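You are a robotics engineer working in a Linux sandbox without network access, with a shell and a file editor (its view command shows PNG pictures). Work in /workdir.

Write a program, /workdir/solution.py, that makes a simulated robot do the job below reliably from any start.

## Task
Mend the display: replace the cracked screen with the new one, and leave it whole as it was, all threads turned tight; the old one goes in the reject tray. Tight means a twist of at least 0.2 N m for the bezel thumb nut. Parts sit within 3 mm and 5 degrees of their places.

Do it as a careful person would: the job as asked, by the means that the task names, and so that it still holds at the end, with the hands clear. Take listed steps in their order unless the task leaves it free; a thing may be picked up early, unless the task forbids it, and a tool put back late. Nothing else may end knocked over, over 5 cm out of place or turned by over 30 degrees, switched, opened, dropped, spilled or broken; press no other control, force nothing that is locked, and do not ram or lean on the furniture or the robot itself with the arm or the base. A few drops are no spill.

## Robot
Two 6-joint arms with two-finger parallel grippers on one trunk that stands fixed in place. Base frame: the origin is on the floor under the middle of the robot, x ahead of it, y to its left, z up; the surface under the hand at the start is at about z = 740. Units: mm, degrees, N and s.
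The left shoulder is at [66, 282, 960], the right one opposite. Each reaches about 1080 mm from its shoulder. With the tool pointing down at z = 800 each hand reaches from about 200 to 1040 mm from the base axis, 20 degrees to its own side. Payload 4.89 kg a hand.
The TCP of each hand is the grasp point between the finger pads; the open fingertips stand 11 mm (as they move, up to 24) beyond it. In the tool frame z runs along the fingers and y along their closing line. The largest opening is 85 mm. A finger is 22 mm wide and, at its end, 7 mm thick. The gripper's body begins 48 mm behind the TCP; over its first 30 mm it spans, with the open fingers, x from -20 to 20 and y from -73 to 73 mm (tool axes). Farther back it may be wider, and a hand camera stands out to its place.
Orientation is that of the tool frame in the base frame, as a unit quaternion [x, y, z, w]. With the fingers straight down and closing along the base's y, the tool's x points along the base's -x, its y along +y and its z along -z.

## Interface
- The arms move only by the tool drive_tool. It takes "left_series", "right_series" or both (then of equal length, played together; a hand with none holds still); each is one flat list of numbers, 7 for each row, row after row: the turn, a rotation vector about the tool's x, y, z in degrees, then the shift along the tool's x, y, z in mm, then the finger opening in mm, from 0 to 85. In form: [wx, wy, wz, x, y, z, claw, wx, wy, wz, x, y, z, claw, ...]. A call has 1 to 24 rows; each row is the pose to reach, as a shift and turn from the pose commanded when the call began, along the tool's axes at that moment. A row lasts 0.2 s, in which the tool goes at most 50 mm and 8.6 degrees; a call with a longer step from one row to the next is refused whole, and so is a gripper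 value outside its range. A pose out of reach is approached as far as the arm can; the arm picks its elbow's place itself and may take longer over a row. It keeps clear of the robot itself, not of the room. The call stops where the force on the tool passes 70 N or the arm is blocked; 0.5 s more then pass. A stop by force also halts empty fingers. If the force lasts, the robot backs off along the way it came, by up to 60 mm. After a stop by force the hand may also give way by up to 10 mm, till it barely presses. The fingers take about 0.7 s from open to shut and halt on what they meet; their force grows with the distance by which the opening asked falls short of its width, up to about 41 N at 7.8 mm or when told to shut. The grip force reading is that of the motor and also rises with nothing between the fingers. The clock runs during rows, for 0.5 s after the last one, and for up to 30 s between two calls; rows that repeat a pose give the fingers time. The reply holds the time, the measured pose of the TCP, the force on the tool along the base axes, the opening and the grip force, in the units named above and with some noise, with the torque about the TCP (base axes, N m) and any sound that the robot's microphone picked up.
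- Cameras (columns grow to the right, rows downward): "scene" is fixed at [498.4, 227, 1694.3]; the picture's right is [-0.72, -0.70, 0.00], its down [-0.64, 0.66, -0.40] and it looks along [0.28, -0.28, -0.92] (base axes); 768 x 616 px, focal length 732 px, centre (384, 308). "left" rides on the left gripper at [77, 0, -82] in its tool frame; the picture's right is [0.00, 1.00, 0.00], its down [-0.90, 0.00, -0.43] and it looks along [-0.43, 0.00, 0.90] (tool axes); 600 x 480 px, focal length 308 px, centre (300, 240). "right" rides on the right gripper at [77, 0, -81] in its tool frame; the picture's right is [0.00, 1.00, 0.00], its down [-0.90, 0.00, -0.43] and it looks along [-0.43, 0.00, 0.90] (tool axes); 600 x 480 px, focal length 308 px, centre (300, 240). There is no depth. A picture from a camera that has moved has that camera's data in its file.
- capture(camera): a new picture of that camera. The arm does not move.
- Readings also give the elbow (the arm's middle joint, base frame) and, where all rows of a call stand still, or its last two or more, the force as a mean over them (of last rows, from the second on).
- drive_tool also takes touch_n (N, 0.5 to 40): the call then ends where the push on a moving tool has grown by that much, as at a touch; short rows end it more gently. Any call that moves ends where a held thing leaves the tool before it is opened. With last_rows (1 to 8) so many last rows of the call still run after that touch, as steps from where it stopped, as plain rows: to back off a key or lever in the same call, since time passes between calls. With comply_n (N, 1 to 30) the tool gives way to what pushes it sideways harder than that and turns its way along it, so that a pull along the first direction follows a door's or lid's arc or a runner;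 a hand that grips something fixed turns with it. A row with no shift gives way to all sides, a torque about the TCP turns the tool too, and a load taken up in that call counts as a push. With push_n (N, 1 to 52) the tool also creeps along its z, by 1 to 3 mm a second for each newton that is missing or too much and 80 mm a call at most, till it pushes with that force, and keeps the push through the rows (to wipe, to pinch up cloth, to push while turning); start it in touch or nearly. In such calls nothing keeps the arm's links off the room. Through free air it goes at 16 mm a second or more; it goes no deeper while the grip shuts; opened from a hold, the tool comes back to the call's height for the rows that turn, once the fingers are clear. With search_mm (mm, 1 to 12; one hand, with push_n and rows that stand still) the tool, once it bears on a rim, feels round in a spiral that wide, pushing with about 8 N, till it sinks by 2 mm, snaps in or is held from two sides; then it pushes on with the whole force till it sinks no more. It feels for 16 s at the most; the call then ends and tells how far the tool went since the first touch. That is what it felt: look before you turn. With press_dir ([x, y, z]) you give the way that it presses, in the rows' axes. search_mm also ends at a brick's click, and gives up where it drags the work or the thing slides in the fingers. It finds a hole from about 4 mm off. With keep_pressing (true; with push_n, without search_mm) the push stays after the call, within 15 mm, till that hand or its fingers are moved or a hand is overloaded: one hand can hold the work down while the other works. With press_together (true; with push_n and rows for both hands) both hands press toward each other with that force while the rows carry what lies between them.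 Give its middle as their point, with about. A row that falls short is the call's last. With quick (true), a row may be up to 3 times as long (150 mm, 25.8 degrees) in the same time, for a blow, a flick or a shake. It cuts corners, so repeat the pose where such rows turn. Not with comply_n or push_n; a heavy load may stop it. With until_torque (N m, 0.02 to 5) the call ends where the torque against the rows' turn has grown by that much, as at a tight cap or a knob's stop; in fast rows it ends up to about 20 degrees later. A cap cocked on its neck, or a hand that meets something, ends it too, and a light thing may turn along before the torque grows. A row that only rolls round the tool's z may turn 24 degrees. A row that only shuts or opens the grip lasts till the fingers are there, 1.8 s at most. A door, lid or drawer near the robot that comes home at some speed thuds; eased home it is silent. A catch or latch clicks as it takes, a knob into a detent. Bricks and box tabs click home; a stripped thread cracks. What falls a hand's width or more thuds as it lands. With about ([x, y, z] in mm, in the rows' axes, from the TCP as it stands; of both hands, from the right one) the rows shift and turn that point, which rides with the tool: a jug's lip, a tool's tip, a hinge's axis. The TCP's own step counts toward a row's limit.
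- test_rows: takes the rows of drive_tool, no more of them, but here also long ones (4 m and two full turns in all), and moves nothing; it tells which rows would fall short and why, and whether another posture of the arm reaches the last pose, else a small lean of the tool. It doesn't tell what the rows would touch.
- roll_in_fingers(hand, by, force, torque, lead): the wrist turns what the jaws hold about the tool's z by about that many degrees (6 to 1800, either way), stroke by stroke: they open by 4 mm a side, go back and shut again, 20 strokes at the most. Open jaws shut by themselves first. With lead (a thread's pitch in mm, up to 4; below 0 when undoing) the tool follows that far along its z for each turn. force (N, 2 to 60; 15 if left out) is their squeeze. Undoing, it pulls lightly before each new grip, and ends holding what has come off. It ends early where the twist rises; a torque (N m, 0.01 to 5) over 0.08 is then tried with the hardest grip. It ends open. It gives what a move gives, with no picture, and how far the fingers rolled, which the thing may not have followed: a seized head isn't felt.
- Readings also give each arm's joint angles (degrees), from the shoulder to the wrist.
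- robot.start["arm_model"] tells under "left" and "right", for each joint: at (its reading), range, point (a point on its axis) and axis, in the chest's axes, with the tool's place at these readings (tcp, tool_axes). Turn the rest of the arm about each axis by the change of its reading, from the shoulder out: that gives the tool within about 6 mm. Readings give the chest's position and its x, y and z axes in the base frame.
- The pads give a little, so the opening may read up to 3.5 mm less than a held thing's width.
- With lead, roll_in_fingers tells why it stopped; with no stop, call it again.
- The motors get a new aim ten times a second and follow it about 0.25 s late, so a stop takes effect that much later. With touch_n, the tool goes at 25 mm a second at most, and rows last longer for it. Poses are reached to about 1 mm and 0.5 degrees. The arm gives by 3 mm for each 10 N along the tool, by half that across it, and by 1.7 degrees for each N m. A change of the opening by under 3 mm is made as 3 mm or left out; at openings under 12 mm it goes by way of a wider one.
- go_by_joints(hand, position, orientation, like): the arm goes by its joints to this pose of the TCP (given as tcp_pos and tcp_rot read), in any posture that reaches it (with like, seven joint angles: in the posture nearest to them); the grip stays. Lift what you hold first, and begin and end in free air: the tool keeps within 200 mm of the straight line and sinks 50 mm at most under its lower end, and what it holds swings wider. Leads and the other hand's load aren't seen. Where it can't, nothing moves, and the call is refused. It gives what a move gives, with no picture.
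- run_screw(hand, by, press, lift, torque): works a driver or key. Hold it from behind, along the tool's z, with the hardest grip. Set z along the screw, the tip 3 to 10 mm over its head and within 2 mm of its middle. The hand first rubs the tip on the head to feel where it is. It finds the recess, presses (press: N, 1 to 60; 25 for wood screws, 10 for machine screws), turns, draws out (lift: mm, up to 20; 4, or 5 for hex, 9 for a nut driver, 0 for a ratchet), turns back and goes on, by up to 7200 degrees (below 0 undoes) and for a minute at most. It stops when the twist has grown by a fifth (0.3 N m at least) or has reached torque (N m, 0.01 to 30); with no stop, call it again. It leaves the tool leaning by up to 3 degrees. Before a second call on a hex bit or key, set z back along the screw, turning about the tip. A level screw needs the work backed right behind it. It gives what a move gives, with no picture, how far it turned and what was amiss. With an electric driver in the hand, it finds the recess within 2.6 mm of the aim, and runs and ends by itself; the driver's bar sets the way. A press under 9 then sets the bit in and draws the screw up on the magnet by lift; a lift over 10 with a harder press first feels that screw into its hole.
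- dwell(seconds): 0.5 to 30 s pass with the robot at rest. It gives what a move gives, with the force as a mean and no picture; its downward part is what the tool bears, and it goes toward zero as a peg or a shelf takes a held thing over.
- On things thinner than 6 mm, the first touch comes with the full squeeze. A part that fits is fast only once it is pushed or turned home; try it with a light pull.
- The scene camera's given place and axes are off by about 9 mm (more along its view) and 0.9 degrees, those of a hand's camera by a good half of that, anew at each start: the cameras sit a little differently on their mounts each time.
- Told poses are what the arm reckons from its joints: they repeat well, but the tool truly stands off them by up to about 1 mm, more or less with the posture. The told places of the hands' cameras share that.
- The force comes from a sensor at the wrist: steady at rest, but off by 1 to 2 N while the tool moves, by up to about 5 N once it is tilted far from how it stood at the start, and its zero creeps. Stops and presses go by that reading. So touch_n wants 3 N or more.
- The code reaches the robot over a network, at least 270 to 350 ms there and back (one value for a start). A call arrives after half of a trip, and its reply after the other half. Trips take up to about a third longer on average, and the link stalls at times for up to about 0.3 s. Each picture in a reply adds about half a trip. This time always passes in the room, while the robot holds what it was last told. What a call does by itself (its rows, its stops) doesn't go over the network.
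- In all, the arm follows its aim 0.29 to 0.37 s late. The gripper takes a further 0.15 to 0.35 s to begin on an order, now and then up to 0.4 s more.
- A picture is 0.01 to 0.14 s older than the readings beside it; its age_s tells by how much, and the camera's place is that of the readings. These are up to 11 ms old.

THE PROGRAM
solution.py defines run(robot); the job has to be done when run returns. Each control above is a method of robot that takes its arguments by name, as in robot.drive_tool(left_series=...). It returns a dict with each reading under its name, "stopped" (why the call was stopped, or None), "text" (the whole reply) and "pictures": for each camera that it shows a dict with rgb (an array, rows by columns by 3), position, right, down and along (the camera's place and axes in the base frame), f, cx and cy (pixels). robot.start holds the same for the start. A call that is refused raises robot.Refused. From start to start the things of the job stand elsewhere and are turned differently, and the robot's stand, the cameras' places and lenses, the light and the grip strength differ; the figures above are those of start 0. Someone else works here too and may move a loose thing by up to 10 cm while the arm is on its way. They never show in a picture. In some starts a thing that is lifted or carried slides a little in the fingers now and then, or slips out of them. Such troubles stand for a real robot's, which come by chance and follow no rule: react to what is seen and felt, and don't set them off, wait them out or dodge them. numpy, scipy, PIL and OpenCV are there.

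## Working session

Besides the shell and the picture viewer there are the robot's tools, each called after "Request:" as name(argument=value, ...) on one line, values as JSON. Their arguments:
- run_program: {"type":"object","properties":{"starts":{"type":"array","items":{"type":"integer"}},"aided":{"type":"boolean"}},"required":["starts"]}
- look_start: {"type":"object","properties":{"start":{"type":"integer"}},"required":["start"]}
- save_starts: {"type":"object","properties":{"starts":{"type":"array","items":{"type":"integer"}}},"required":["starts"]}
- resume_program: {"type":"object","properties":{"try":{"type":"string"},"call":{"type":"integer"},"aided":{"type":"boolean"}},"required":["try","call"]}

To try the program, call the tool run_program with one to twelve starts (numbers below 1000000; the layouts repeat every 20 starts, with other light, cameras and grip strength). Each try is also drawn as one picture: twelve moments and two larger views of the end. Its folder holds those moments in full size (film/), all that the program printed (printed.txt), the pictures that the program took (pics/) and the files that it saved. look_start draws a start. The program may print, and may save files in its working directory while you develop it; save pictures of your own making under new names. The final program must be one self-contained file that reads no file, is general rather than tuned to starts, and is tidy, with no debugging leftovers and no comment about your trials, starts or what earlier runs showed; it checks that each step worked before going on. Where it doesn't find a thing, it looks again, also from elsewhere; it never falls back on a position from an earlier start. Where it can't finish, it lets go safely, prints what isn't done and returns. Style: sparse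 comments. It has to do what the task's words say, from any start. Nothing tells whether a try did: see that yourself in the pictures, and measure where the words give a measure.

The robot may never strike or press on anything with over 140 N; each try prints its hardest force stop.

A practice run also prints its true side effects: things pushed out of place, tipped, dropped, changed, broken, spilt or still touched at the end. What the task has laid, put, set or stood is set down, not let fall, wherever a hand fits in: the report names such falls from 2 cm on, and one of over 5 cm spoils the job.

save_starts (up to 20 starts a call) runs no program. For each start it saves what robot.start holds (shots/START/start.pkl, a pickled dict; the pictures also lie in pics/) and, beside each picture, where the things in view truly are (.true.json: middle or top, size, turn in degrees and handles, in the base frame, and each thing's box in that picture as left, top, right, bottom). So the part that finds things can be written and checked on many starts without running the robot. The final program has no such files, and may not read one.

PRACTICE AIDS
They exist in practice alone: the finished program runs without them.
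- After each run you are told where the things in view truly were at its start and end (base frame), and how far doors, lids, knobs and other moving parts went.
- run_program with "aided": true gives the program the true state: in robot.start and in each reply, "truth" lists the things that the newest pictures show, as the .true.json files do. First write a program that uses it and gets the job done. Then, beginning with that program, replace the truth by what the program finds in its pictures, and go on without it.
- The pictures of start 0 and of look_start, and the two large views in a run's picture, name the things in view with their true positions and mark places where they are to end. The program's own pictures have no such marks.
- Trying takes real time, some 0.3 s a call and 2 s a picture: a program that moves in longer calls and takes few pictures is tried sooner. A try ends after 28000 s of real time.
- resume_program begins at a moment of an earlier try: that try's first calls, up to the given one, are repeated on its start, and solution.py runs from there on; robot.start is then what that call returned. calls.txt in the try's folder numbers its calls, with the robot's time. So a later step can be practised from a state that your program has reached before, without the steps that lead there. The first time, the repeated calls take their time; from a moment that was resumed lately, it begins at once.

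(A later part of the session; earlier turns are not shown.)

Request:
run_program(starts=[56,57,58,59,60,61,62,63,64,65,66,67], aided=false)

```text
start 56: the program ran to its end; ended at 1152 s after 519 calls; force stops 0; side effects: none; picture: runs/036_start56/film.png
truly, at the start (base frame, mm): new screen middle [703.0, -235.0, 763.0], turned -90.0 degrees; display window middle [763.0, 25.0, 779.0], turned -90.0 degrees; display bezel middle [763.0, 25.0, 777.0], turned -90.0 degrees; bezel thumb nut middle [763.0, 109.0, 796.0], turned -90.0 degrees; bezel thumb nut middle [763.0, -59.0, 796.0], turned -90.0 degrees; cracked screen middle [763.0, 25.0, 772.0], turned -90.0 degrees; reject tray top [843.0, -235.0, 754.0], turned -90.0 degrees; display housing middle [763.0, 25.0, 774.0], turned -90.0 degrees; display work board middle [803.0, 25.0, 766.0], turned -90.0 degrees; reject tray middle [843.0, -235.0, 763.0], turned -90.0 degrees
truly, at the end (base frame, mm): new screen middle [763.0, 25.0, 772.0], turned -91.0 degrees; display window middle [762.0, 25.0, 779.0], turned -91.0 degrees; display bezel middle [762.0, 26.0, 777.0], turned -91.0 degrees; bezel thumb nut middle [764.0, 109.0, 795.0], turned 94.0 degrees; bezel thumb nut middle [762.0, -59.0, 796.0], turned 49.0 degrees; cracked screen middle [843.0, -236.0, 758.0], turned -90.0 degrees; reject tray top [843.0, -235.0, 754.0], turned -90.0 degrees; reject tray middle [843.0, -235.0, 763.0], turned -90.0 degrees; display housing middle [763.0, 25.0, 774.0], turned -91.0 degrees; display work board middle [803.0, 25.0, 766.0], turned -90.0 degrees
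Setback: the window slipped out of the fingers.
The display is mended.

start 57: the program ran to its end; ended at 1070 s after 508 calls; force stops 0; side effects: none; picture: runs/036_start57/film.png
truly, at the start (base frame, mm): new screen middle [603.0, -185.0, 763.0], turned -90.0 degrees; display window middle [663.0, 75.0, 779.0], turned -90.0 degrees; display bezel middle [663.0, 75.0, 777.0], turned -90.0 degrees; bezel thumb nut middle [663.0, 159.0, 796.0], turned -90.0 degrees; bezel thumb nut middle [663.0, -9.0, 796.0], turned -90.0 degrees; cracked screen middle [663.0, 75.0, 772.0], turned -90.0 degrees; reject tray top [743.0, -185.0, 754.0], turned -90.0 degrees; reject tray middle [743.0, -185.0, 763.0], turned -90.0 degrees; display housing middle [663.0, 75.0, 774.0], turned -90.0 degrees; display work board middle [703.0, 75.0, 766.0], turned -90.0 degrees
truly, at the end (base frame, mm): new screen middle [663.0, 75.0, 772.0], turned -91.0 degrees; display window middle [663.0, 75.0, 779.0], turned -91.0 degrees; display bezel middle [664.0, 75.0, 777.0], turned -91.0 degrees; bezel thumb nut middle [664.0, 159.0, 796.0], turned -105.0 degrees; bezel thumb nut middle [662.0, -9.0, 795.0], turned -130.0 degrees; cracked screen middle [743.0, -185.0, 758.0], turned -90.0 degrees; reject tray top [743.0, -185.0, 754.0], turned -90.0 degrees; reject tray middle [743.0, -185.0, 763.0], turned -90.0 degrees; display housing middle [663.0, 75.0, 774.0], turned -91.0 degrees; display work board middle [703.0, 75.0, 766.0], turned -90.0 degrees
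The display is mended.

start 58: the program ran to its end; ended at 1138 s after 509 calls; force stops 0; side effects: none; picture: runs/036_start58/film.png
truly, at the start (base frame, mm): new screen middle [703.0, -185.0, 763.0], turned -90.0 degrees; display window middle [763.0, 75.0, 779.0], turned -90.0 degrees; display bezel middle [763.0, 75.0, 777.0], turned -90.0 degrees; bezel thumb nut middle [763.0, 159.0, 796.0], turned -90.0 degrees; bezel thumb nut middle [763.0, -9.0, 796.0], turned -90.0 degrees; cracked screen middle [763.0, 75.0, 772.0], turned -90.0 degrees; reject tray top [843.0, -185.0, 754.0], turned -90.0 degrees; reject tray middle [843.0, -185.0, 763.0], turned -90.0 degrees; display housing middle [763.0, 75.0, 774.0], turned -90.0 degrees; display work board middle [803.0, 75.0, 766.0], turned -90.0 degrees
truly, at the end (base frame, mm): new screen middle [762.0, 74.0, 772.0], turned -90.0 degrees; display window middle [762.0, 75.0, 779.0], turned -90.0 degrees; display bezel middle [761.0, 74.0, 777.0], turned -90.0 degrees; bezel thumb nut middle [762.0, 158.0, 795.0], turned 92.0 degrees; bezel thumb nut middle [762.0, -10.0, 796.0], turned 13.0 degrees; cracked screen middle [843.0, -185.0, 758.0], turned -90.0 degrees; reject tray top [843.0, -185.0, 754.0], turned -90.0 degrees; reject tray middle [843.0, -185.0, 763.0], turned -90.0 degrees; display housing middle [762.0, 74.0, 774.0], turned -90.0 degrees; display work board middle [803.0, 75.0, 766.0], turned -90.0 degrees
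The display is mended.

start 59: the program ran to its end; ended at 1175 s after 503 calls; force stops 0; side effects: none; picture: runs/036_start59/film.png
truly, at the start (base frame, mm): new screen middle [653.0, -185.0, 763.0], turned -90.0 degrees; display window middle [713.0, 75.0, 779.0], turned -90.0 degrees; display bezel middle [713.0, 75.0, 777.0], turned -90.0 degrees; bezel thumb nut middle [713.0, 159.0, 796.0], turned -90.0 degrees; bezel thumb nut middle [713.0, -9.0, 796.0], turned -90.0 degrees; cracked screen middle [713.0, 75.0, 772.0], turned -90.0 degrees; reject tray top [793.0, -185.0, 754.0], turned -90.0 degrees; reject tray middle [793.0, -185.0, 763.0], turned -90.0 degrees; display housing middle [713.0, 75.0, 774.0], turned -90.0 degrees; display work board middle [753.0, 75.0, 766.0], turned -90.0 degrees
truly, at the end (base frame, mm): new screen middle [713.0, 75.0, 772.0], turned -91.0 degrees; display window middle [712.0, 75.0, 779.0], turned -91.0 degrees; display bezel middle [712.0, 75.0, 777.0], turned -91.0 degrees; bezel thumb nut middle [714.0, 159.0, 795.0], turned 92.0 degrees; bezel thumb nut middle [712.0, -9.0, 796.0], turned 44.0 degrees; cracked screen middle [793.0, -185.0, 758.0], turned -90.0 degrees; reject tray top [793.0, -185.0, 754.0], turned -90.0 degrees; reject tray middle [793.0, -185.0, 763.0], turned -90.0 degrees; display housing middle [713.0, 75.0, 774.0], turned -91.0 degrees; display work board middle [753.0, 75.0, 766.0], turned -90.0 degrees
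The display is mended.

start 60: the program ran to its end; ended at 1104 s after 519 calls; force stops 0; side effects: none; picture: runs/036_start60/film.png
truly, at the start (base frame, mm): new screen middle [703.0, -185.0, 763.0], turned -90.0 degrees; display window middle [763.0, 75.0, 779.0], turned -90.0 degrees; display bezel middle [763.0, 75.0, 777.0], turned -90.0 degrees; bezel thumb nut middle [763.0, 159.0, 796.0], turned -90.0 degrees; bezel thumb nut middle [763.0, -9.0, 796.0], turned -90.0 degrees; cracked screen middle [763.0, 75.0, 772.0], turned -90.0 degrees; reject tray top [843.0, -185.0, 754.0], turned -90.0 degrees; display housing middle [763.0, 75.0, 774.0], turned -90.0 degrees; reject tray middle [843.0, -185.0, 763.0], turned -90.0 degrees; display work board middle [803.0, 75.0, 766.0], turned -90.0 degrees
truly, at the end (base frame, mm): new screen middle [763.0, 74.0, 772.0], turned -90.0 degrees; display window middle [762.0, 74.0, 779.0], turned -90.0 degrees; display bezel middle [763.0, 74.0, 777.0], turned -90.0 degrees; bezel thumb nut middle [763.0, 158.0, 796.0], turned -98.0 degrees; bezel thumb nut middle [762.0, -10.0, 795.0], turned -126.0 degrees; cracked screen middle [843.0, -186.0, 758.0], turned -90.0 degrees; reject tray top [843.0, -185.0, 754.0], turned -90.0 degrees; reject tray middle [843.0, -185.0, 763.0], turned -90.0 degrees; display housing middle [762.0, 74.0, 774.0], turned -90.0 degrees; display work board middle [803.0, 75.0, 766.0], turned -90.0 degrees
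The display is mended.

start 61: the program ran to its end; ended at 1103 s after 502 calls; force stops 0; side effects: none; picture: runs/036_start61/film.png
truly, at the start (base frame, mm): new screen middle [753.0, -285.0, 763.0], turned -90.0 degrees; display window middle [813.0, -25.0, 779.0], turned -90.0 degrees; display bezel middle [813.0, -25.0, 777.0], turned -90.0 degrees; bezel thumb nut middle [813.0, 59.0, 796.0], turned -90.0 degrees; bezel thumb nut middle [813.0, -109.0, 796.0], turned -90.0 degrees; cracked screen middle [813.0, -25.0, 772.0], turned -90.0 degrees; reject tray top [852.0, -270.0, 754.0], turned 97.0 degrees; reject tray middle [852.0, -270.0, 763.0], turned 97.0 degrees; display housing middle [813.0, -25.0, 774.0], turned -90.0 degrees; display work board middle [853.0, -25.0, 766.0], turned -90.0 degrees
truly, at the end (base frame, mm): new screen middle [813.0, -26.0, 772.0], turned -90.0 degrees; display window middle [812.0, -26.0, 779.0], turned -90.0 degrees; display bezel middle [812.0, -26.0, 777.0], turned -90.0 degrees; bezel thumb nut middle [813.0, 58.0, 795.0], turned 105.0 degrees; bezel thumb nut middle [812.0, -110.0, 796.0], turned 45.0 degrees; cracked screen middle [852.0, -271.0, 758.0], turned -83.0 degrees; reject tray top [852.0, -270.0, 754.0], turned 97.0 degrees; reject tray middle [852.0, -270.0, 763.0], turned 97.0 degrees; display housing middle [813.0, -26.0, 774.0], turned -90.0 degrees; display work board middle [853.0, -25.0, 766.0], turned -90.0 degrees
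The display is mended.

start 62: the program ran to its end; ended at 1119 s after 488 calls; force stops 0; side effects: none; picture: runs/036_start62/film.png
truly, at the start (base frame, mm): new screen middle [603.0, -185.0, 763.0], turned -90.0 degrees; display window middle [663.0, 75.0, 779.0], turned -90.0 degrees; display bezel middle [663.0, 75.0, 777.0], turned -90.0 degrees; bezel thumb nut middle [663.0, 159.0, 796.0], turned -90.0 degrees; bezel thumb nut middle [663.0, -9.0, 796.0], turned -90.0 degrees; cracked screen middle [663.0, 75.0, 772.0], turned -90.0 degrees; reject tray top [743.0, -185.0, 754.0], turned -90.0 degrees; display housing middle [663.0, 75.0, 774.0], turned -90.0 degrees; display work board middle [703.0, 75.0, 766.0], turned -90.0 degrees; display leaflet middle [983.0, 75.0, 873.0], turned -90.0 degrees; reject tray middle [743.0, -185.0, 763.0], turned -90.0 degrees
truly, at the end (base frame, mm): new screen middle [663.0, 74.0, 772.0], turned -90.0 degrees; display window middle [663.0, 74.0, 779.0], turned -90.0 degrees; display bezel middle [663.0, 74.0, 777.0], turned -90.0 degrees; bezel thumb nut middle [664.0, 158.0, 796.0], turned -94.0 degrees; bezel thumb nut middle [662.0, -10.0, 796.0], turned 43.0 degrees; cracked screen middle [744.0, -185.0, 758.0], turned -90.0 degrees; reject tray top [743.0, -185.0, 754.0], turned -90.0 degrees; reject tray middle [743.0, -185.0, 763.0], turned -90.0 degrees; display housing middle [663.0, 74.0, 774.0], turned -91.0 degrees; display work board middle [703.0, 75.0, 766.0], turned -90.0 degrees
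The display is mended.

start 63: the program ran to its end; ended at 1371 s after 634 calls; force stops 0; side effects: none; picture: runs/036_start63/film.png
truly, at the start (base frame, mm): new screen middle [653.0, -185.0, 763.0], turned -90.0 degrees; display window middle [713.0, 75.0, 779.0], turned -90.0 degrees; display bezel middle [713.0, 75.0, 777.0], turned -90.0 degrees; bezel thumb nut middle [713.0, 159.0, 796.0], turned -90.0 degrees; bezel thumb nut middle [713.0, -9.0, 796.0], turned -90.0 degrees; cracked screen middle [713.0, 75.0, 772.0], turned -90.0 degrees; reject tray top [793.0, -185.0, 754.0], turned -90.0 degrees; display housing middle [713.0, 75.0, 774.0], turned -90.0 degrees; display work board middle [753.0, 75.0, 766.0], turned -90.0 degrees; reject tray middle [793.0, -185.0, 763.0], turned -90.0 degrees
truly, at the end (base frame, mm): new screen middle [713.0, 75.0, 772.0], turned -90.0 degrees; display window middle [713.0, 74.0, 779.0], turned -90.0 degrees; display bezel middle [713.0, 74.0, 777.0], turned -90.0 degrees; bezel thumb nut middle [713.0, 158.0, 796.0], turned -98.0 degrees; bezel thumb nut middle [712.0, -10.0, 795.0], turned -125.0 degrees; cracked screen middle [794.0, -184.0, 758.0], turned -90.0 degrees; reject tray top [793.0, -185.0, 754.0], turned -90.0 degrees; reject tray middle [793.0, -185.0, 763.0], turned -90.0 degrees; display housing middle [712.0, 74.0, 774.0], turned -90.0 degrees; display work board middle [753.0, 75.0, 766.0], turned -90.0 degrees
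Setback: the window slipped out of the fingers.
Setback: the fingers met something beside the window.
Setback: the cracked screen slipped out of the fingers.
Setback: the window does not go in.
The display is mended.

start 64: the program ran to its end; ended at 1117 s after 507 calls; force stops 0; side effects: none; picture: runs/036_start64/film.png
truly, at the start (base frame, mm): new screen middle [653.0, -235.0, 763.0], turned -90.0 degrees; display window middle [713.0, 25.0, 779.0], turned -90.0 degrees; display bezel middle [713.0, 25.0, 777.0], turned -90.0 degrees; bezel thumb nut middle [713.0, 109.0, 796.0], turned -90.0 degrees; bezel thumb nut middle [713.0, -59.0, 796.0], turned -90.0 degrees; cracked screen middle [713.0, 25.0, 772.0], turned -90.0 degrees; reject tray top [793.0, -235.0, 754.0], turned -90.0 degrees; display housing middle [713.0, 25.0, 774.0], turned -90.0 degrees; reject tray middle [793.0, -235.0, 763.0], turned -90.0 degrees; display work board middle [753.0, 25.0, 766.0], turned -90.0 degrees
truly, at the end (base frame, mm): new screen middle [712.0, 24.0, 772.0], turned -90.0 degrees; display window middle [712.0, 24.0, 779.0], turned -90.0 degrees; display bezel middle [712.0, 24.0, 777.0], turned -90.0 degrees; bezel thumb nut middle [713.0, 108.0, 795.0], turned 98.0 degrees; bezel thumb nut middle [712.0, -60.0, 796.0], turned 43.0 degrees; cracked screen middle [794.0, -235.0, 758.0], turned -90.0 degrees; reject tray top [793.0, -235.0, 754.0], turned -90.0 degrees; reject tray middle [793.0, -235.0, 763.0], turned -90.0 degrees; display housing middle [712.0, 24.0, 774.0], turned -90.0 degrees; display work board middle [753.0, 25.0, 766.0], turned -90.0 degrees
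The display is mended.

start 65: the program ran to its end; ended at 1162 s after 581 calls; force stops 0; side effects: none; picture: runs/036_start65/film.png
truly, at the start (base frame, mm): new screen middle [703.0, -185.0, 763.0], turned -90.0 degrees; display window middle [763.0, 75.0, 779.0], turned -90.0 degrees; display bezel middle [763.0, 75.0, 777.0], turned -90.0 degrees; bezel thumb nut middle [763.0, 159.0, 796.0], turned -90.0 degrees; bezel thumb nut middle [763.0, -9.0, 796.0], turned -90.0 degrees; cracked screen middle [763.0, 75.0, 772.0], turned -90.0 degrees; reject tray top [843.0, -185.0, 754.0], turned -90.0 degrees; display housing middle [763.0, 75.0, 774.0], turned -90.0 degrees; display work board middle [803.0, 75.0, 766.0], turned -90.0 degrees; reject tray middle [843.0, -185.0, 763.0], turned -90.0 degrees
truly, at the end (base frame, mm): new screen middle [762.0, 74.0, 772.0], turned -90.0 degrees; display window middle [763.0, 74.0, 779.0], turned -90.0 degrees; display bezel middle [763.0, 73.0, 777.0], turned -90.0 degrees; bezel thumb nut middle [762.0, 158.0, 796.0], turned -98.0 degrees; bezel thumb nut middle [762.0, -10.0, 795.0], turned -122.0 degrees; cracked screen middle [843.0, -186.0, 758.0], turned -90.0 degrees; reject tray top [843.0, -185.0, 754.0], turned -90.0 degrees; reject tray middle [843.0, -185.0, 763.0], turned -90.0 degrees; display housing middle [762.0, 74.0, 774.0], turned -90.0 degrees; display work board middle [803.0, 75.0, 766.0], turned -90.0 degrees
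The display is mended.

start 66: the program ran to its end; ended at 1115 s after 517 calls; force stops 0; side effects: none; picture: runs/036_start66/film.png
truly, at the start (base frame, mm): new screen middle [703.0, -185.0, 763.0], turned -90.0 degrees; display window middle [763.0, 75.0, 779.0], turned -90.0 degrees; display bezel middle [763.0, 75.0, 777.0], turned -90.0 degrees; bezel thumb nut middle [763.0, 159.0, 796.0], turned -90.0 degrees; bezel thumb nut middle [763.0, -9.0, 796.0], turned -90.0 degrees; cracked screen middle [763.0, 75.0, 772.0], turned -90.0 degrees; reject tray top [843.0, -185.0, 754.0], turned -90.0 degrees; reject tray middle [843.0, -185.0, 763.0], turned -90.0 degrees; display housing middle [763.0, 75.0, 774.0], turned -90.0 degrees; display work board middle [803.0, 75.0, 766.0], turned -90.0 degrees
truly, at the end (base frame, mm): new screen middle [763.0, 75.0, 772.0], turned -91.0 degrees; display window middle [763.0, 75.0, 779.0], turned -90.0 degrees; display bezel middle [764.0, 75.0, 777.0], turned -91.0 degrees; bezel thumb nut middle [764.0, 159.0, 796.0], turned -98.0 degrees; bezel thumb nut middle [762.0, -9.0, 795.0], turned -132.0 degrees; cracked screen middle [843.0, -186.0, 758.0], turned -90.0 degrees; reject tray top [843.0, -185.0, 754.0], turned -90.0 degrees; reject tray middle [843.0, -185.0, 763.0], turned -90.0 degrees; display housing middle [763.0, 75.0, 774.0], turned -91.0 degrees; display work board middle [803.0, 75.0, 766.0], turned -90.0 degrees
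The display is mended.

start 67: the program ran to its end; ended at 1165 s after 548 calls; force stops 0; side effects: none; picture: runs/036_start67/film.png
truly, at the start (base frame, mm): new screen middle [703.0, -185.0, 763.0], turned -90.0 degrees; display window middle [763.0, 75.0, 779.0], turned -90.0 degrees; display bezel middle [763.0, 75.0, 777.0], turned -90.0 degrees; bezel thumb nut middle [763.0, 159.0, 796.0], turned -90.0 degrees; bezel thumb nut middle [763.0, -9.0, 796.0], turned -90.0 degrees; cracked screen middle [763.0, 75.0, 772.0], turned -90.0 degrees; reject tray top [843.0, -185.0, 754.0], turned -90.0 degrees; display housing middle [763.0, 75.0, 774.0], turned -90.0 degrees; reject tray middle [843.0, -185.0, 763.0], turned -90.0 degrees; display work board middle [803.0, 75.0, 766.0], turned -90.0 degrees
truly, at the end (base frame, mm): new screen middle [762.0, 74.0, 772.0], turned -90.0 degrees; display window middle [762.0, 74.0, 779.0], turned -90.0 degrees; display bezel middle [761.0, 74.0, 777.0], turned -90.0 degrees; bezel thumb nut middle [762.0, 158.0, 795.0], turned 78.0 degrees; bezel thumb nut middle [762.0, -10.0, 796.0], turned 48.0 degrees; cracked screen middle [843.0, -186.0, 758.0], turned -90.0 degrees; reject tray top [843.0, -185.0, 754.0], turned -90.0 degrees; reject tray middle [843.0, -185.0, 763.0], turned -90.0 degrees; display housing middle [762.0, 74.0, 774.0], turned -90.0 degrees; display work board middle [803.0, 75.0, 766.0], turned -90.0 degrees
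Setback: the window slipped out of the fingers.
The display is mended.
```

View /workdir/runs/036_start63/film.png

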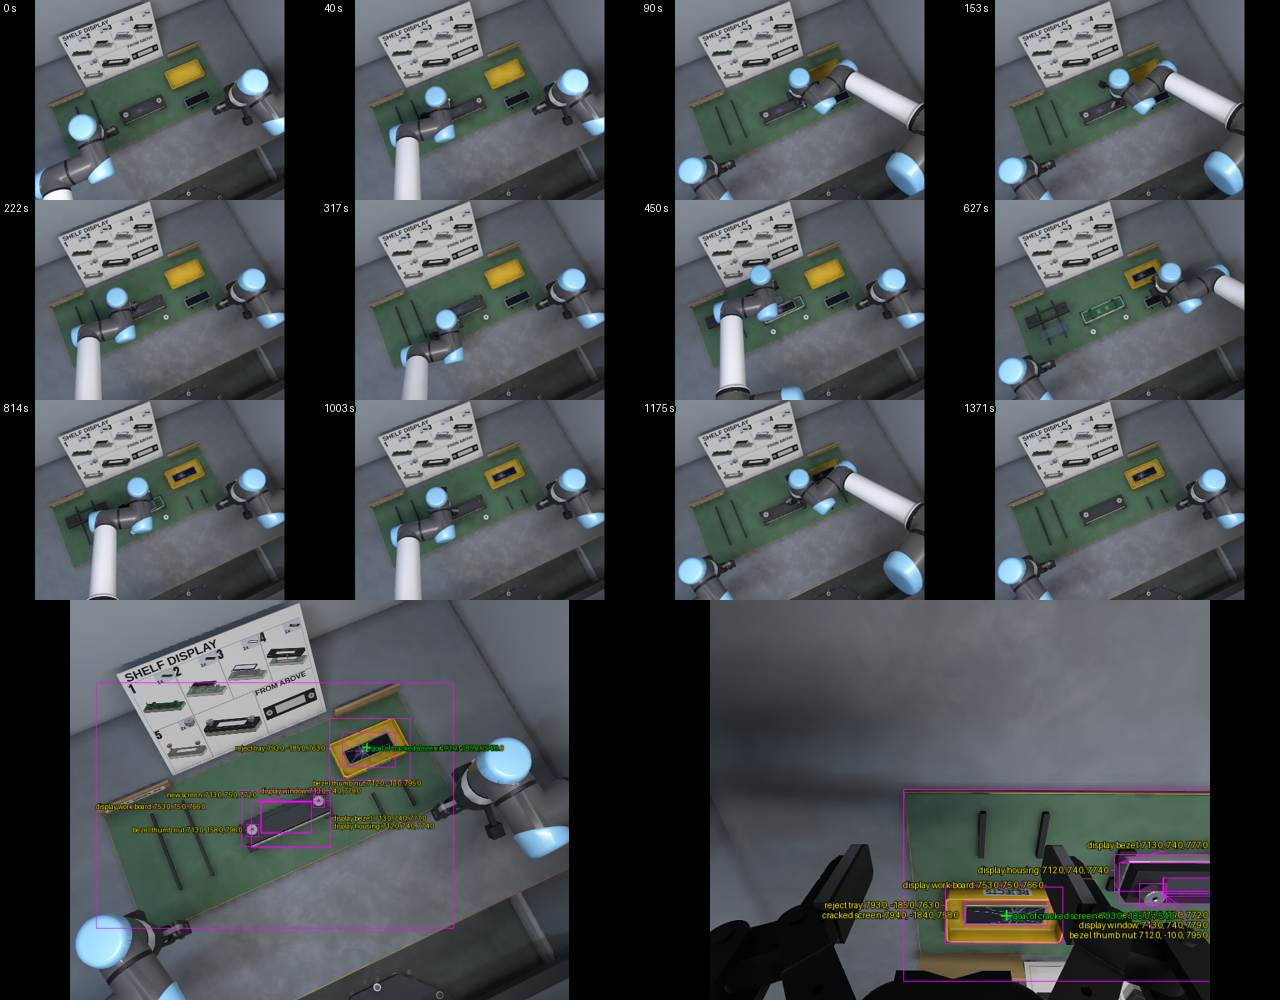

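Request:
run_program(starts=[68,69,70,71,72,73,74,75,76,77,78,79], aided=false)

```text
start 68: the program ran to its end; ended at 1123 s after 522 calls; force stops 0; side effects: none; picture: runs/037_start68/film.png
truly, at the start (base frame, mm): new screen middle [603.0, -185.0, 763.0], turned -90.0 degrees; display window middle [663.0, 75.0, 779.0], turned -90.0 degrees; display bezel middle [663.0, 75.0, 777.0], turned -90.0 degrees; bezel thumb nut middle [663.0, 159.0, 796.0], turned -90.0 degrees; bezel thumb nut middle [663.0, -9.0, 796.0], turned -90.0 degrees; cracked screen middle [663.0, 75.0, 772.0], turned -90.0 degrees; reject tray top [743.0, -185.0, 754.0], turned -90.0 degrees; reject tray middle [743.0, -185.0, 763.0], turned -90.0 degrees; display housing middle [663.0, 75.0, 774.0], turned -90.0 degrees; display work board middle [703.0, 75.0, 766.0], turned -90.0 degrees
truly, at the end (base frame, mm): new screen middle [663.0, 74.0, 772.0], turned -90.0 degrees; display window middle [663.0, 74.0, 779.0], turned -91.0 degrees; display bezel middle [663.0, 75.0, 777.0], turned -90.0 degrees; bezel thumb nut middle [664.0, 158.0, 796.0], turned -99.0 degrees; bezel thumb nut middle [662.0, -10.0, 795.0], turned -131.0 degrees; cracked screen middle [744.0, -186.0, 758.0], turned -90.0 degrees; reject tray top [743.0, -185.0, 754.0], turned -90.0 degrees; reject tray middle [743.0, -185.0, 763.0], turned -90.0 degrees; display housing middle [663.0, 74.0, 774.0], turned -91.0 degrees; display work board middle [703.0, 75.0, 766.0], turned -90.0 degrees
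Setback: something came along with the window.
The display is mended.

start 69: the program ran to its end; ended at 1108 s after 518 calls; force stops 0; side effects: none; picture: runs/037_start69/film.png
truly, at the start (base frame, mm): new screen middle [753.0, -185.0, 763.0], turned -90.0 degrees; display window middle [813.0, 75.0, 779.0], turned -90.0 degrees; display bezel middle [813.0, 75.0, 777.0], turned -90.0 degrees; bezel thumb nut middle [813.0, 159.0, 796.0], turned -90.0 degrees; bezel thumb nut middle [813.0, -9.0, 796.0], turned -90.0 degrees; cracked screen middle [813.0, 75.0, 772.0], turned -90.0 degrees; reject tray top [866.0, -162.0, 754.0], turned -103.0 degrees; reject tray middle [866.0, -162.0, 763.0], turned -103.0 degrees
truly, at the end (base frame, mm): new screen middle [813.0, 74.0, 772.0], turned -90.0 degrees; display window middle [813.0, 74.0, 779.0], turned -91.0 degrees; display bezel middle [812.0, 75.0, 777.0], turned -91.0 degrees; bezel thumb nut middle [814.0, 158.0, 795.0], turned 93.0 degrees; bezel thumb nut middle [812.0, -10.0, 796.0], turned 41.0 degrees; cracked screen middle [866.0, -163.0, 758.0], turned -103.0 degrees; reject tray top [866.0, -162.0, 754.0], turned -103.0 degrees; reject tray middle [866.0, -162.0, 763.0], turned -103.0 degrees; display housing middle [813.0, 74.0, 774.0], turned -90.0 degrees; display work board middle [853.0, 75.0, 766.0], turned -90.0 degrees
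The display is mended.

start 70: the program ran to its end; ended at 1129 s after 527 calls; force stops 0; side effects: none; picture: runs/037_start70/film.png
truly, at the start (base frame, mm): new screen middle [653.0, -235.0, 763.0], turned -90.0 degrees; display window middle [713.0, 25.0, 779.0], turned -90.0 degrees; display bezel middle [713.0, 25.0, 777.0], turned -90.0 degrees; bezel thumb nut middle [713.0, 109.0, 796.0], turned -90.0 degrees; bezel thumb nut middle [713.0, -59.0, 796.0], turned -90.0 degrees; cracked screen middle [713.0, 25.0, 772.0], turned -90.0 degrees; reject tray top [793.0, -235.0, 754.0], turned -90.0 degrees; display housing middle [713.0, 25.0, 774.0], turned -90.0 degrees; display work board middle [753.0, 25.0, 766.0], turned -90.0 degrees; reject tray middle [793.0, -235.0, 763.0], turned -90.0 degrees
truly, at the end (base frame, mm): new screen middle [713.0, 24.0, 772.0], turned -91.0 degrees; display window middle [713.0, 24.0, 779.0], turned -90.0 degrees; display bezel middle [713.0, 23.0, 777.0], turned -91.0 degrees; bezel thumb nut middle [714.0, 108.0, 796.0], turned -92.0 degrees; bezel thumb nut middle [712.0, -60.0, 796.0], turned 50.0 degrees; cracked screen middle [794.0, -236.0, 758.0], turned -90.0 degrees; reject tray top [793.0, -235.0, 754.0], turned -90.0 degrees; reject tray middle [793.0, -235.0, 763.0], turned -90.0 degrees; display housing middle [713.0, 24.0, 774.0], turned -91.0 degrees; display work board middle [753.0, 25.0, 766.0], turned -90.0 degrees
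The display is mended.

start 71: the program ran to its end; ended at 1103 s after 508 calls; force stops 0; side effects: none; picture: runs/037_start71/film.png
truly, at the start (base frame, mm): new screen middle [703.0, -185.0, 763.0], turned -90.0 degrees; display window middle [763.0, 75.0, 779.0], turned -90.0 degrees; display bezel middle [763.0, 75.0, 777.0], turned -90.0 degrees; bezel thumb nut middle [763.0, 159.0, 796.0], turned -90.0 degrees; bezel thumb nut middle [763.0, -9.0, 796.0], turned -90.0 degrees; cracked screen middle [763.0, 75.0, 772.0], turned -90.0 degrees; reject tray top [843.0, -185.0, 754.0], turned -90.0 degrees; reject tray middle [843.0, -185.0, 763.0], turned -90.0 degrees; display housing middle [763.0, 75.0, 774.0], turned -90.0 degrees; display work board middle [803.0, 75.0, 766.0], turned -90.0 degrees
truly, at the end (base frame, mm): new screen middle [763.0, 74.0, 772.0], turned -91.0 degrees; display window middle [763.0, 74.0, 779.0], turned -90.0 degrees; display bezel middle [764.0, 74.0, 777.0], turned -91.0 degrees; bezel thumb nut middle [764.0, 158.0, 796.0], turned -93.0 degrees; bezel thumb nut middle [762.0, -10.0, 795.0], turned -122.0 degrees; cracked screen middle [843.0, -186.0, 758.0], turned -90.0 degrees; reject tray top [843.0, -185.0, 754.0], turned -90.0 degrees; reject tray middle [843.0, -185.0, 763.0], turned -90.0 degrees; display housing middle [763.0, 74.0, 774.0], turned -90.0 degrees; display work board middle [803.0, 75.0, 766.0], turned -90.0 degrees
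The display is mended.

start 72: the program ran to its end; ended at 1242 s after 529 calls; force stops 0; side effects: none; picture: runs/037_start72/film.png
truly, at the start (base frame, mm): new screen middle [603.0, -185.0, 763.0], turned -90.0 degrees; display window middle [663.0, 75.0, 779.0], turned -90.0 degrees; display bezel middle [663.0, 75.0, 777.0], turned -90.0 degrees; bezel thumb nut middle [663.0, 159.0, 796.0], turned -90.0 degrees; bezel thumb nut middle [663.0, -9.0, 796.0], turned -90.0 degrees; cracked screen middle [663.0, 75.0, 772.0], turned -90.0 degrees; reject tray top [743.0, -185.0, 754.0], turned -90.0 degrees; reject tray middle [743.0, -185.0, 763.0], turned -90.0 degrees; display housing middle [663.0, 75.0, 774.0], turned -90.0 degrees; display work board middle [703.0, 75.0, 766.0], turned -90.0 degrees; display leaflet middle [983.0, 75.0, 873.0], turned -90.0 degrees
truly, at the end (base frame, mm): new screen middle [662.0, 74.0, 772.0], turned -90.0 degrees; display window middle [662.0, 74.0, 779.0], turned -90.0 degrees; display bezel middle [662.0, 74.0, 777.0], turned -90.0 degrees; bezel thumb nut middle [663.0, 158.0, 795.0], turned 95.0 degrees; bezel thumb nut middle [662.0, -10.0, 796.0], turned 43.0 degrees; cracked screen middle [743.0, -185.0, 758.0], turned -90.0 degrees; reject tray top [743.0, -185.0, 754.0], turned -90.0 degrees; reject tray middle [743.0, -185.0, 763.0], turned -90.0 degrees; display housing middle [663.0, 74.0, 774.0], turned -90.0 degrees; display work board middle [703.0, 75.0, 766.0], turned -90.0 degrees
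Setback: the fingers missed the left nut.
The display is mended.

start 73: the program ran to its end; ended at 1088 s after 509 calls; force stops 0; side effects: none; picture: runs/037_start73/film.png
truly, at the start (base frame, mm): new screen middle [703.0, -185.0, 763.0], turned -90.0 degrees; display window middle [763.0, 75.0, 779.0], turned -90.0 degrees; display bezel middle [763.0, 75.0, 777.0], turned -90.0 degrees; bezel thumb nut middle [763.0, 159.0, 796.0], turned -90.0 degrees; bezel thumb nut middle [763.0, -9.0, 796.0], turned -90.0 degrees; cracked screen middle [763.0, 75.0, 772.0], turned -90.0 degrees; reject tray top [843.0, -185.0, 754.0], turned -90.0 degrees; reject tray middle [843.0, -185.0, 763.0], turned -90.0 degrees; display housing middle [763.0, 75.0, 774.0], turned -90.0 degrees; display work board middle [803.0, 75.0, 766.0], turned -90.0 degrees
truly, at the end (base frame, mm): new screen middle [763.0, 75.0, 772.0], turned -90.0 degrees; display window middle [762.0, 75.0, 779.0], turned -90.0 degrees; display bezel middle [762.0, 76.0, 777.0], turned -90.0 degrees; bezel thumb nut middle [763.0, 159.0, 795.0], turned 87.0 degrees; bezel thumb nut middle [762.0, -9.0, 796.0], turned 44.0 degrees; cracked screen middle [843.0, -186.0, 758.0], turned -90.0 degrees; reject tray top [843.0, -185.0, 754.0], turned -90.0 degrees; reject tray middle [843.0, -185.0, 763.0], turned -90.0 degrees; display housing middle [763.0, 75.0, 774.0], turned -90.0 degrees; display work board middle [803.0, 75.0, 766.0], turned -90.0 degrees
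The display is mended.

start 74: the program ran to its end; ended at 1225 s after 568 calls; force stops 0; side effects: none; picture: runs/037_start74/film.png
truly, at the start (base frame, mm): new screen middle [803.0, -235.0, 763.0], turned -90.0 degrees; display window middle [863.0, 25.0, 779.0], turned -90.0 degrees; display bezel middle [863.0, 25.0, 777.0], turned -90.0 degrees; bezel thumb nut middle [863.0, 109.0, 796.0], turned -90.0 degrees; bezel thumb nut middle [863.0, -59.0, 796.0], turned -90.0 degrees; cracked screen middle [863.0, 25.0, 772.0], turned -90.0 degrees; reject tray top [943.0, -235.0, 754.0], turned -90.0 degrees; reject tray middle [943.0, -235.0, 763.0], turned -90.0 degrees; display housing middle [863.0, 25.0, 774.0], turned -90.0 degrees
truly, at the end (base frame, mm): new screen middle [863.0, 24.0, 772.0], turned -91.0 degrees; display window middle [862.0, 24.0, 779.0], turned -91.0 degrees; display bezel middle [862.0, 24.0, 777.0], turned -91.0 degrees; bezel thumb nut middle [864.0, 108.0, 795.0], turned 99.0 degrees; bezel thumb nut middle [862.0, -60.0, 796.0], turned 46.0 degrees; cracked screen middle [943.0, -236.0, 758.0], turned -90.0 degrees; reject tray top [943.0, -235.0, 754.0], turned -90.0 degrees; reject tray middle [943.0, -235.0, 763.0], turned -90.0 degrees; display housing middle [863.0, 24.0, 774.0], turned -91.0 degrees; display work board middle [903.0, 25.0, 766.0], turned -90.0 degrees
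Setback: the window slipped out of the fingers.
The display is mended.

start 75: the program ran to its end; ended at 1093 s after 499 calls; force stops 0; side effects: none; picture: runs/037_start75/film.png
truly, at the start (base frame, mm): new screen middle [653.0, -185.0, 763.0], turned -90.0 degrees; display window middle [713.0, 75.0, 779.0], turned -90.0 degrees; display bezel middle [713.0, 75.0, 777.0], turned -90.0 degrees; bezel thumb nut middle [713.0, 159.0, 796.0], turned -90.0 degrees; bezel thumb nut middle [713.0, -9.0, 796.0], turned -90.0 degrees; cracked screen middle [713.0, 75.0, 772.0], turned -90.0 degrees; reject tray top [793.0, -185.0, 754.0], turned -90.0 degrees; reject tray middle [793.0, -185.0, 763.0], turned -90.0 degrees; display housing middle [713.0, 75.0, 774.0], turned -90.0 degrees; display work board middle [753.0, 75.0, 766.0], turned -90.0 degrees
truly, at the end (base frame, mm): new screen middle [713.0, 74.0, 772.0], turned -91.0 degrees; display window middle [712.0, 75.0, 779.0], turned -91.0 degrees; display bezel middle [712.0, 75.0, 777.0], turned -91.0 degrees; bezel thumb nut middle [714.0, 159.0, 795.0], turned 100.0 degrees; bezel thumb nut middle [712.0, -9.0, 796.0], turned 45.0 degrees; cracked screen middle [793.0, -185.0, 758.0], turned -90.0 degrees; reject tray top [793.0, -185.0, 754.0], turned -90.0 degrees; reject tray middle [793.0, -185.0, 763.0], turned -90.0 degrees; display housing middle [713.0, 75.0, 774.0], turned -91.0 degrees; display work board middle [753.0, 75.0, 766.0], turned -90.0 degrees
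The display is mended.

start 76: the program ran to its end; ended at 1096 s after 515 calls; force stops 0; side effects: none; picture: runs/037_start76/film.png
truly, at the start (base frame, mm): new screen middle [703.0, -235.0, 763.0], turned -90.0 degrees; display window middle [763.0, 25.0, 779.0], turned -90.0 degrees; display bezel middle [763.0, 25.0, 777.0], turned -90.0 degrees; bezel thumb nut middle [763.0, 109.0, 796.0], turned -90.0 degrees; bezel thumb nut middle [763.0, -59.0, 796.0], turned -90.0 degrees; cracked screen middle [763.0, 25.0, 772.0], turned -90.0 degrees; reject tray top [843.0, -235.0, 754.0], turned -90.0 degrees; reject tray middle [843.0, -235.0, 763.0], turned -90.0 degrees; display housing middle [763.0, 25.0, 774.0], turned -90.0 degrees; display work board middle [803.0, 25.0, 766.0], turned -90.0 degrees
truly, at the end (base frame, mm): new screen middle [762.0, 24.0, 772.0], turned -90.0 degrees; display window middle [762.0, 24.0, 779.0], turned -90.0 degrees; display bezel middle [761.0, 24.0, 777.0], turned -90.0 degrees; bezel thumb nut middle [762.0, 108.0, 795.0], turned 97.0 degrees; bezel thumb nut middle [762.0, -60.0, 796.0], turned 46.0 degrees; cracked screen middle [844.0, -235.0, 758.0], turned -90.0 degrees; reject tray top [843.0, -235.0, 754.0], turned -90.0 degrees; reject tray middle [843.0, -235.0, 763.0], turned -90.0 degrees; display housing middle [762.0, 24.0, 774.0], turned -90.0 degrees; display work board middle [803.0, 25.0, 766.0], turned -90.0 degrees
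The display is mended.

start 77: the program ran to its end; ended at 1074 s after 499 calls; force stops 0; side effects: none; picture: runs/037_start77/film.png
truly, at the start (base frame, mm): new screen middle [603.0, -185.0, 763.0], turned -90.0 degrees; display window middle [663.0, 75.0, 779.0], turned -90.0 degrees; display bezel middle [663.0, 75.0, 777.0], turned -90.0 degrees; bezel thumb nut middle [663.0, 159.0, 796.0], turned -90.0 degrees; bezel thumb nut middle [663.0, -9.0, 796.0], turned -90.0 degrees; cracked screen middle [663.0, 75.0, 772.0], turned -90.0 degrees; reject tray top [743.0, -185.0, 754.0], turned -90.0 degrees; display housing middle [663.0, 75.0, 774.0], turned -90.0 degrees; display work board middle [703.0, 75.0, 766.0], turned -90.0 degrees; reject tray middle [743.0, -185.0, 763.0], turned -90.0 degrees; display leaflet middle [983.0, 75.0, 873.0], turned -90.0 degrees
truly, at the end (base frame, mm): new screen middle [663.0, 76.0, 772.0], turned -90.0 degrees; display window middle [662.0, 76.0, 779.0], turned -91.0 degrees; display bezel middle [662.0, 76.0, 777.0], turned -91.0 degrees; bezel thumb nut middle [664.0, 160.0, 795.0], turned 91.0 degrees; bezel thumb nut middle [662.0, -8.0, 796.0], turned 40.0 degrees; cracked screen middle [744.0, -185.0, 758.0], turned -90.0 degrees; reject tray top [743.0, -185.0, 754.0], turned -90.0 degrees; reject tray middle [743.0, -185.0, 763.0], turned -90.0 degrees; display housing middle [663.0, 76.0, 774.0], turned -91.0 degrees; display work board middle [703.0, 75.0, 766.0], turned -90.0 degrees
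Setback: something came along with the new screen.
The display is mended.

start 78: the program ran to its end; ended at 1127 s after 494 calls; force stops 0; side effects: none; picture: runs/037_start78/film.png
truly, at the start (base frame, mm): new screen middle [703.0, -185.0, 763.0], turned -90.0 degrees; display window middle [763.0, 75.0, 779.0], turned -90.0 degrees; display bezel middle [763.0, 75.0, 777.0], turned -90.0 degrees; bezel thumb nut middle [763.0, 159.0, 796.0], turned -90.0 degrees; bezel thumb nut middle [763.0, -9.0, 796.0], turned -90.0 degrees; cracked screen middle [763.0, 75.0, 772.0], turned -90.0 degrees; reject tray top [843.0, -185.0, 754.0], turned -90.0 degrees; display housing middle [763.0, 75.0, 774.0], turned -90.0 degrees; reject tray middle [843.0, -185.0, 763.0], turned -90.0 degrees; display work board middle [803.0, 75.0, 766.0], turned -90.0 degrees
truly, at the end (base frame, mm): new screen middle [763.0, 74.0, 772.0], turned -91.0 degrees; display window middle [763.0, 74.0, 779.0], turned -91.0 degrees; display bezel middle [764.0, 74.0, 777.0], turned -91.0 degrees; bezel thumb nut middle [764.0, 158.0, 796.0], turned -109.0 degrees; bezel thumb nut middle [762.0, -10.0, 795.0], turned -123.0 degrees; cracked screen middle [843.0, -186.0, 758.0], turned -90.0 degrees; reject tray top [843.0, -185.0, 754.0], turned -90.0 degrees; reject tray middle [843.0, -185.0, 763.0], turned -90.0 degrees; display housing middle [763.0, 74.0, 774.0], turned -91.0 degrees; display work board middle [803.0, 75.0, 766.0], turned -90.0 degrees
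The display is mended.

start 79: the program ran to its end; ended at 1120 s after 510 calls; force stops 0; side effects: none; picture: runs/037_start79/film.png
truly, at the start (base frame, mm): new screen middle [653.0, -185.0, 763.0], turned -90.0 degrees; display window middle [713.0, 75.0, 779.0], turned -90.0 degrees; display bezel middle [713.0, 75.0, 777.0], turned -90.0 degrees; bezel thumb nut middle [713.0, 159.0, 796.0], turned -90.0 degrees; bezel thumb nut middle [713.0, -9.0, 796.0], turned -90.0 degrees; cracked screen middle [713.0, 75.0, 772.0], turned -90.0 degrees; reject tray top [793.0, -185.0, 754.0], turned -90.0 degrees; display housing middle [713.0, 75.0, 774.0], turned -90.0 degrees; reject tray middle [793.0, -185.0, 763.0], turned -90.0 degrees; display work board middle [753.0, 75.0, 766.0], turned -90.0 degrees
truly, at the end (base frame, mm): new screen middle [712.0, 74.0, 772.0], turned -90.0 degrees; display window middle [712.0, 74.0, 779.0], turned -90.0 degrees; display bezel middle [713.0, 74.0, 777.0], turned -90.0 degrees; bezel thumb nut middle [712.0, 158.0, 796.0], turned -98.0 degrees; bezel thumb nut middle [712.0, -10.0, 795.0], turned -126.0 degrees; cracked screen middle [794.0, -185.0, 758.0], turned -90.0 degrees; reject tray top [793.0, -185.0, 754.0], turned -90.0 degrees; reject tray middle [793.0, -185.0, 763.0], turned -90.0 degrees; display housing middle [712.0, 74.0, 774.0], turned -90.0 degrees; display work board middle [753.0, 75.0, 766.0], turned -90.0 degrees
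The display is mended.
```

```bash
cd /workdir; md5sum solution.py dev/final_v8.py runs/036_start56/solution.py runs/037_start79/solution.py; grep -c "DEBUG\|dbg\|truth\|open(" solution.py; cat runs/03[67]_start*/printed.txt | sort | uniq -c; grep -l slipped runs/03[67]_start*/printed.txt | wc -l
```

```text
3129ed2ac4ddc0cf0870ba0119f5418b  solution.py
3129ed2ac4ddc0cf0870ba0119f5418b  dev/final_v8.py
3129ed2ac4ddc0cf0870ba0119f5418b  runs/036_start56/solution.py
3129ed2ac4ddc0cf0870ba0119f5418b  runs/037_start79/solution.py
0
      1 Setback: something came along with the new screen.
      1 Setback: something came along with the window.
      1 Setback: the cracked screen slipped out of the fingers.
      1 Setback: the fingers met something beside the window.
      1 Setback: the fingers missed the left nut.
      1 Setback: the window does not go in.
      4 Setback: the window slipped out of the fingers.
     24 The display is mended.
4
```

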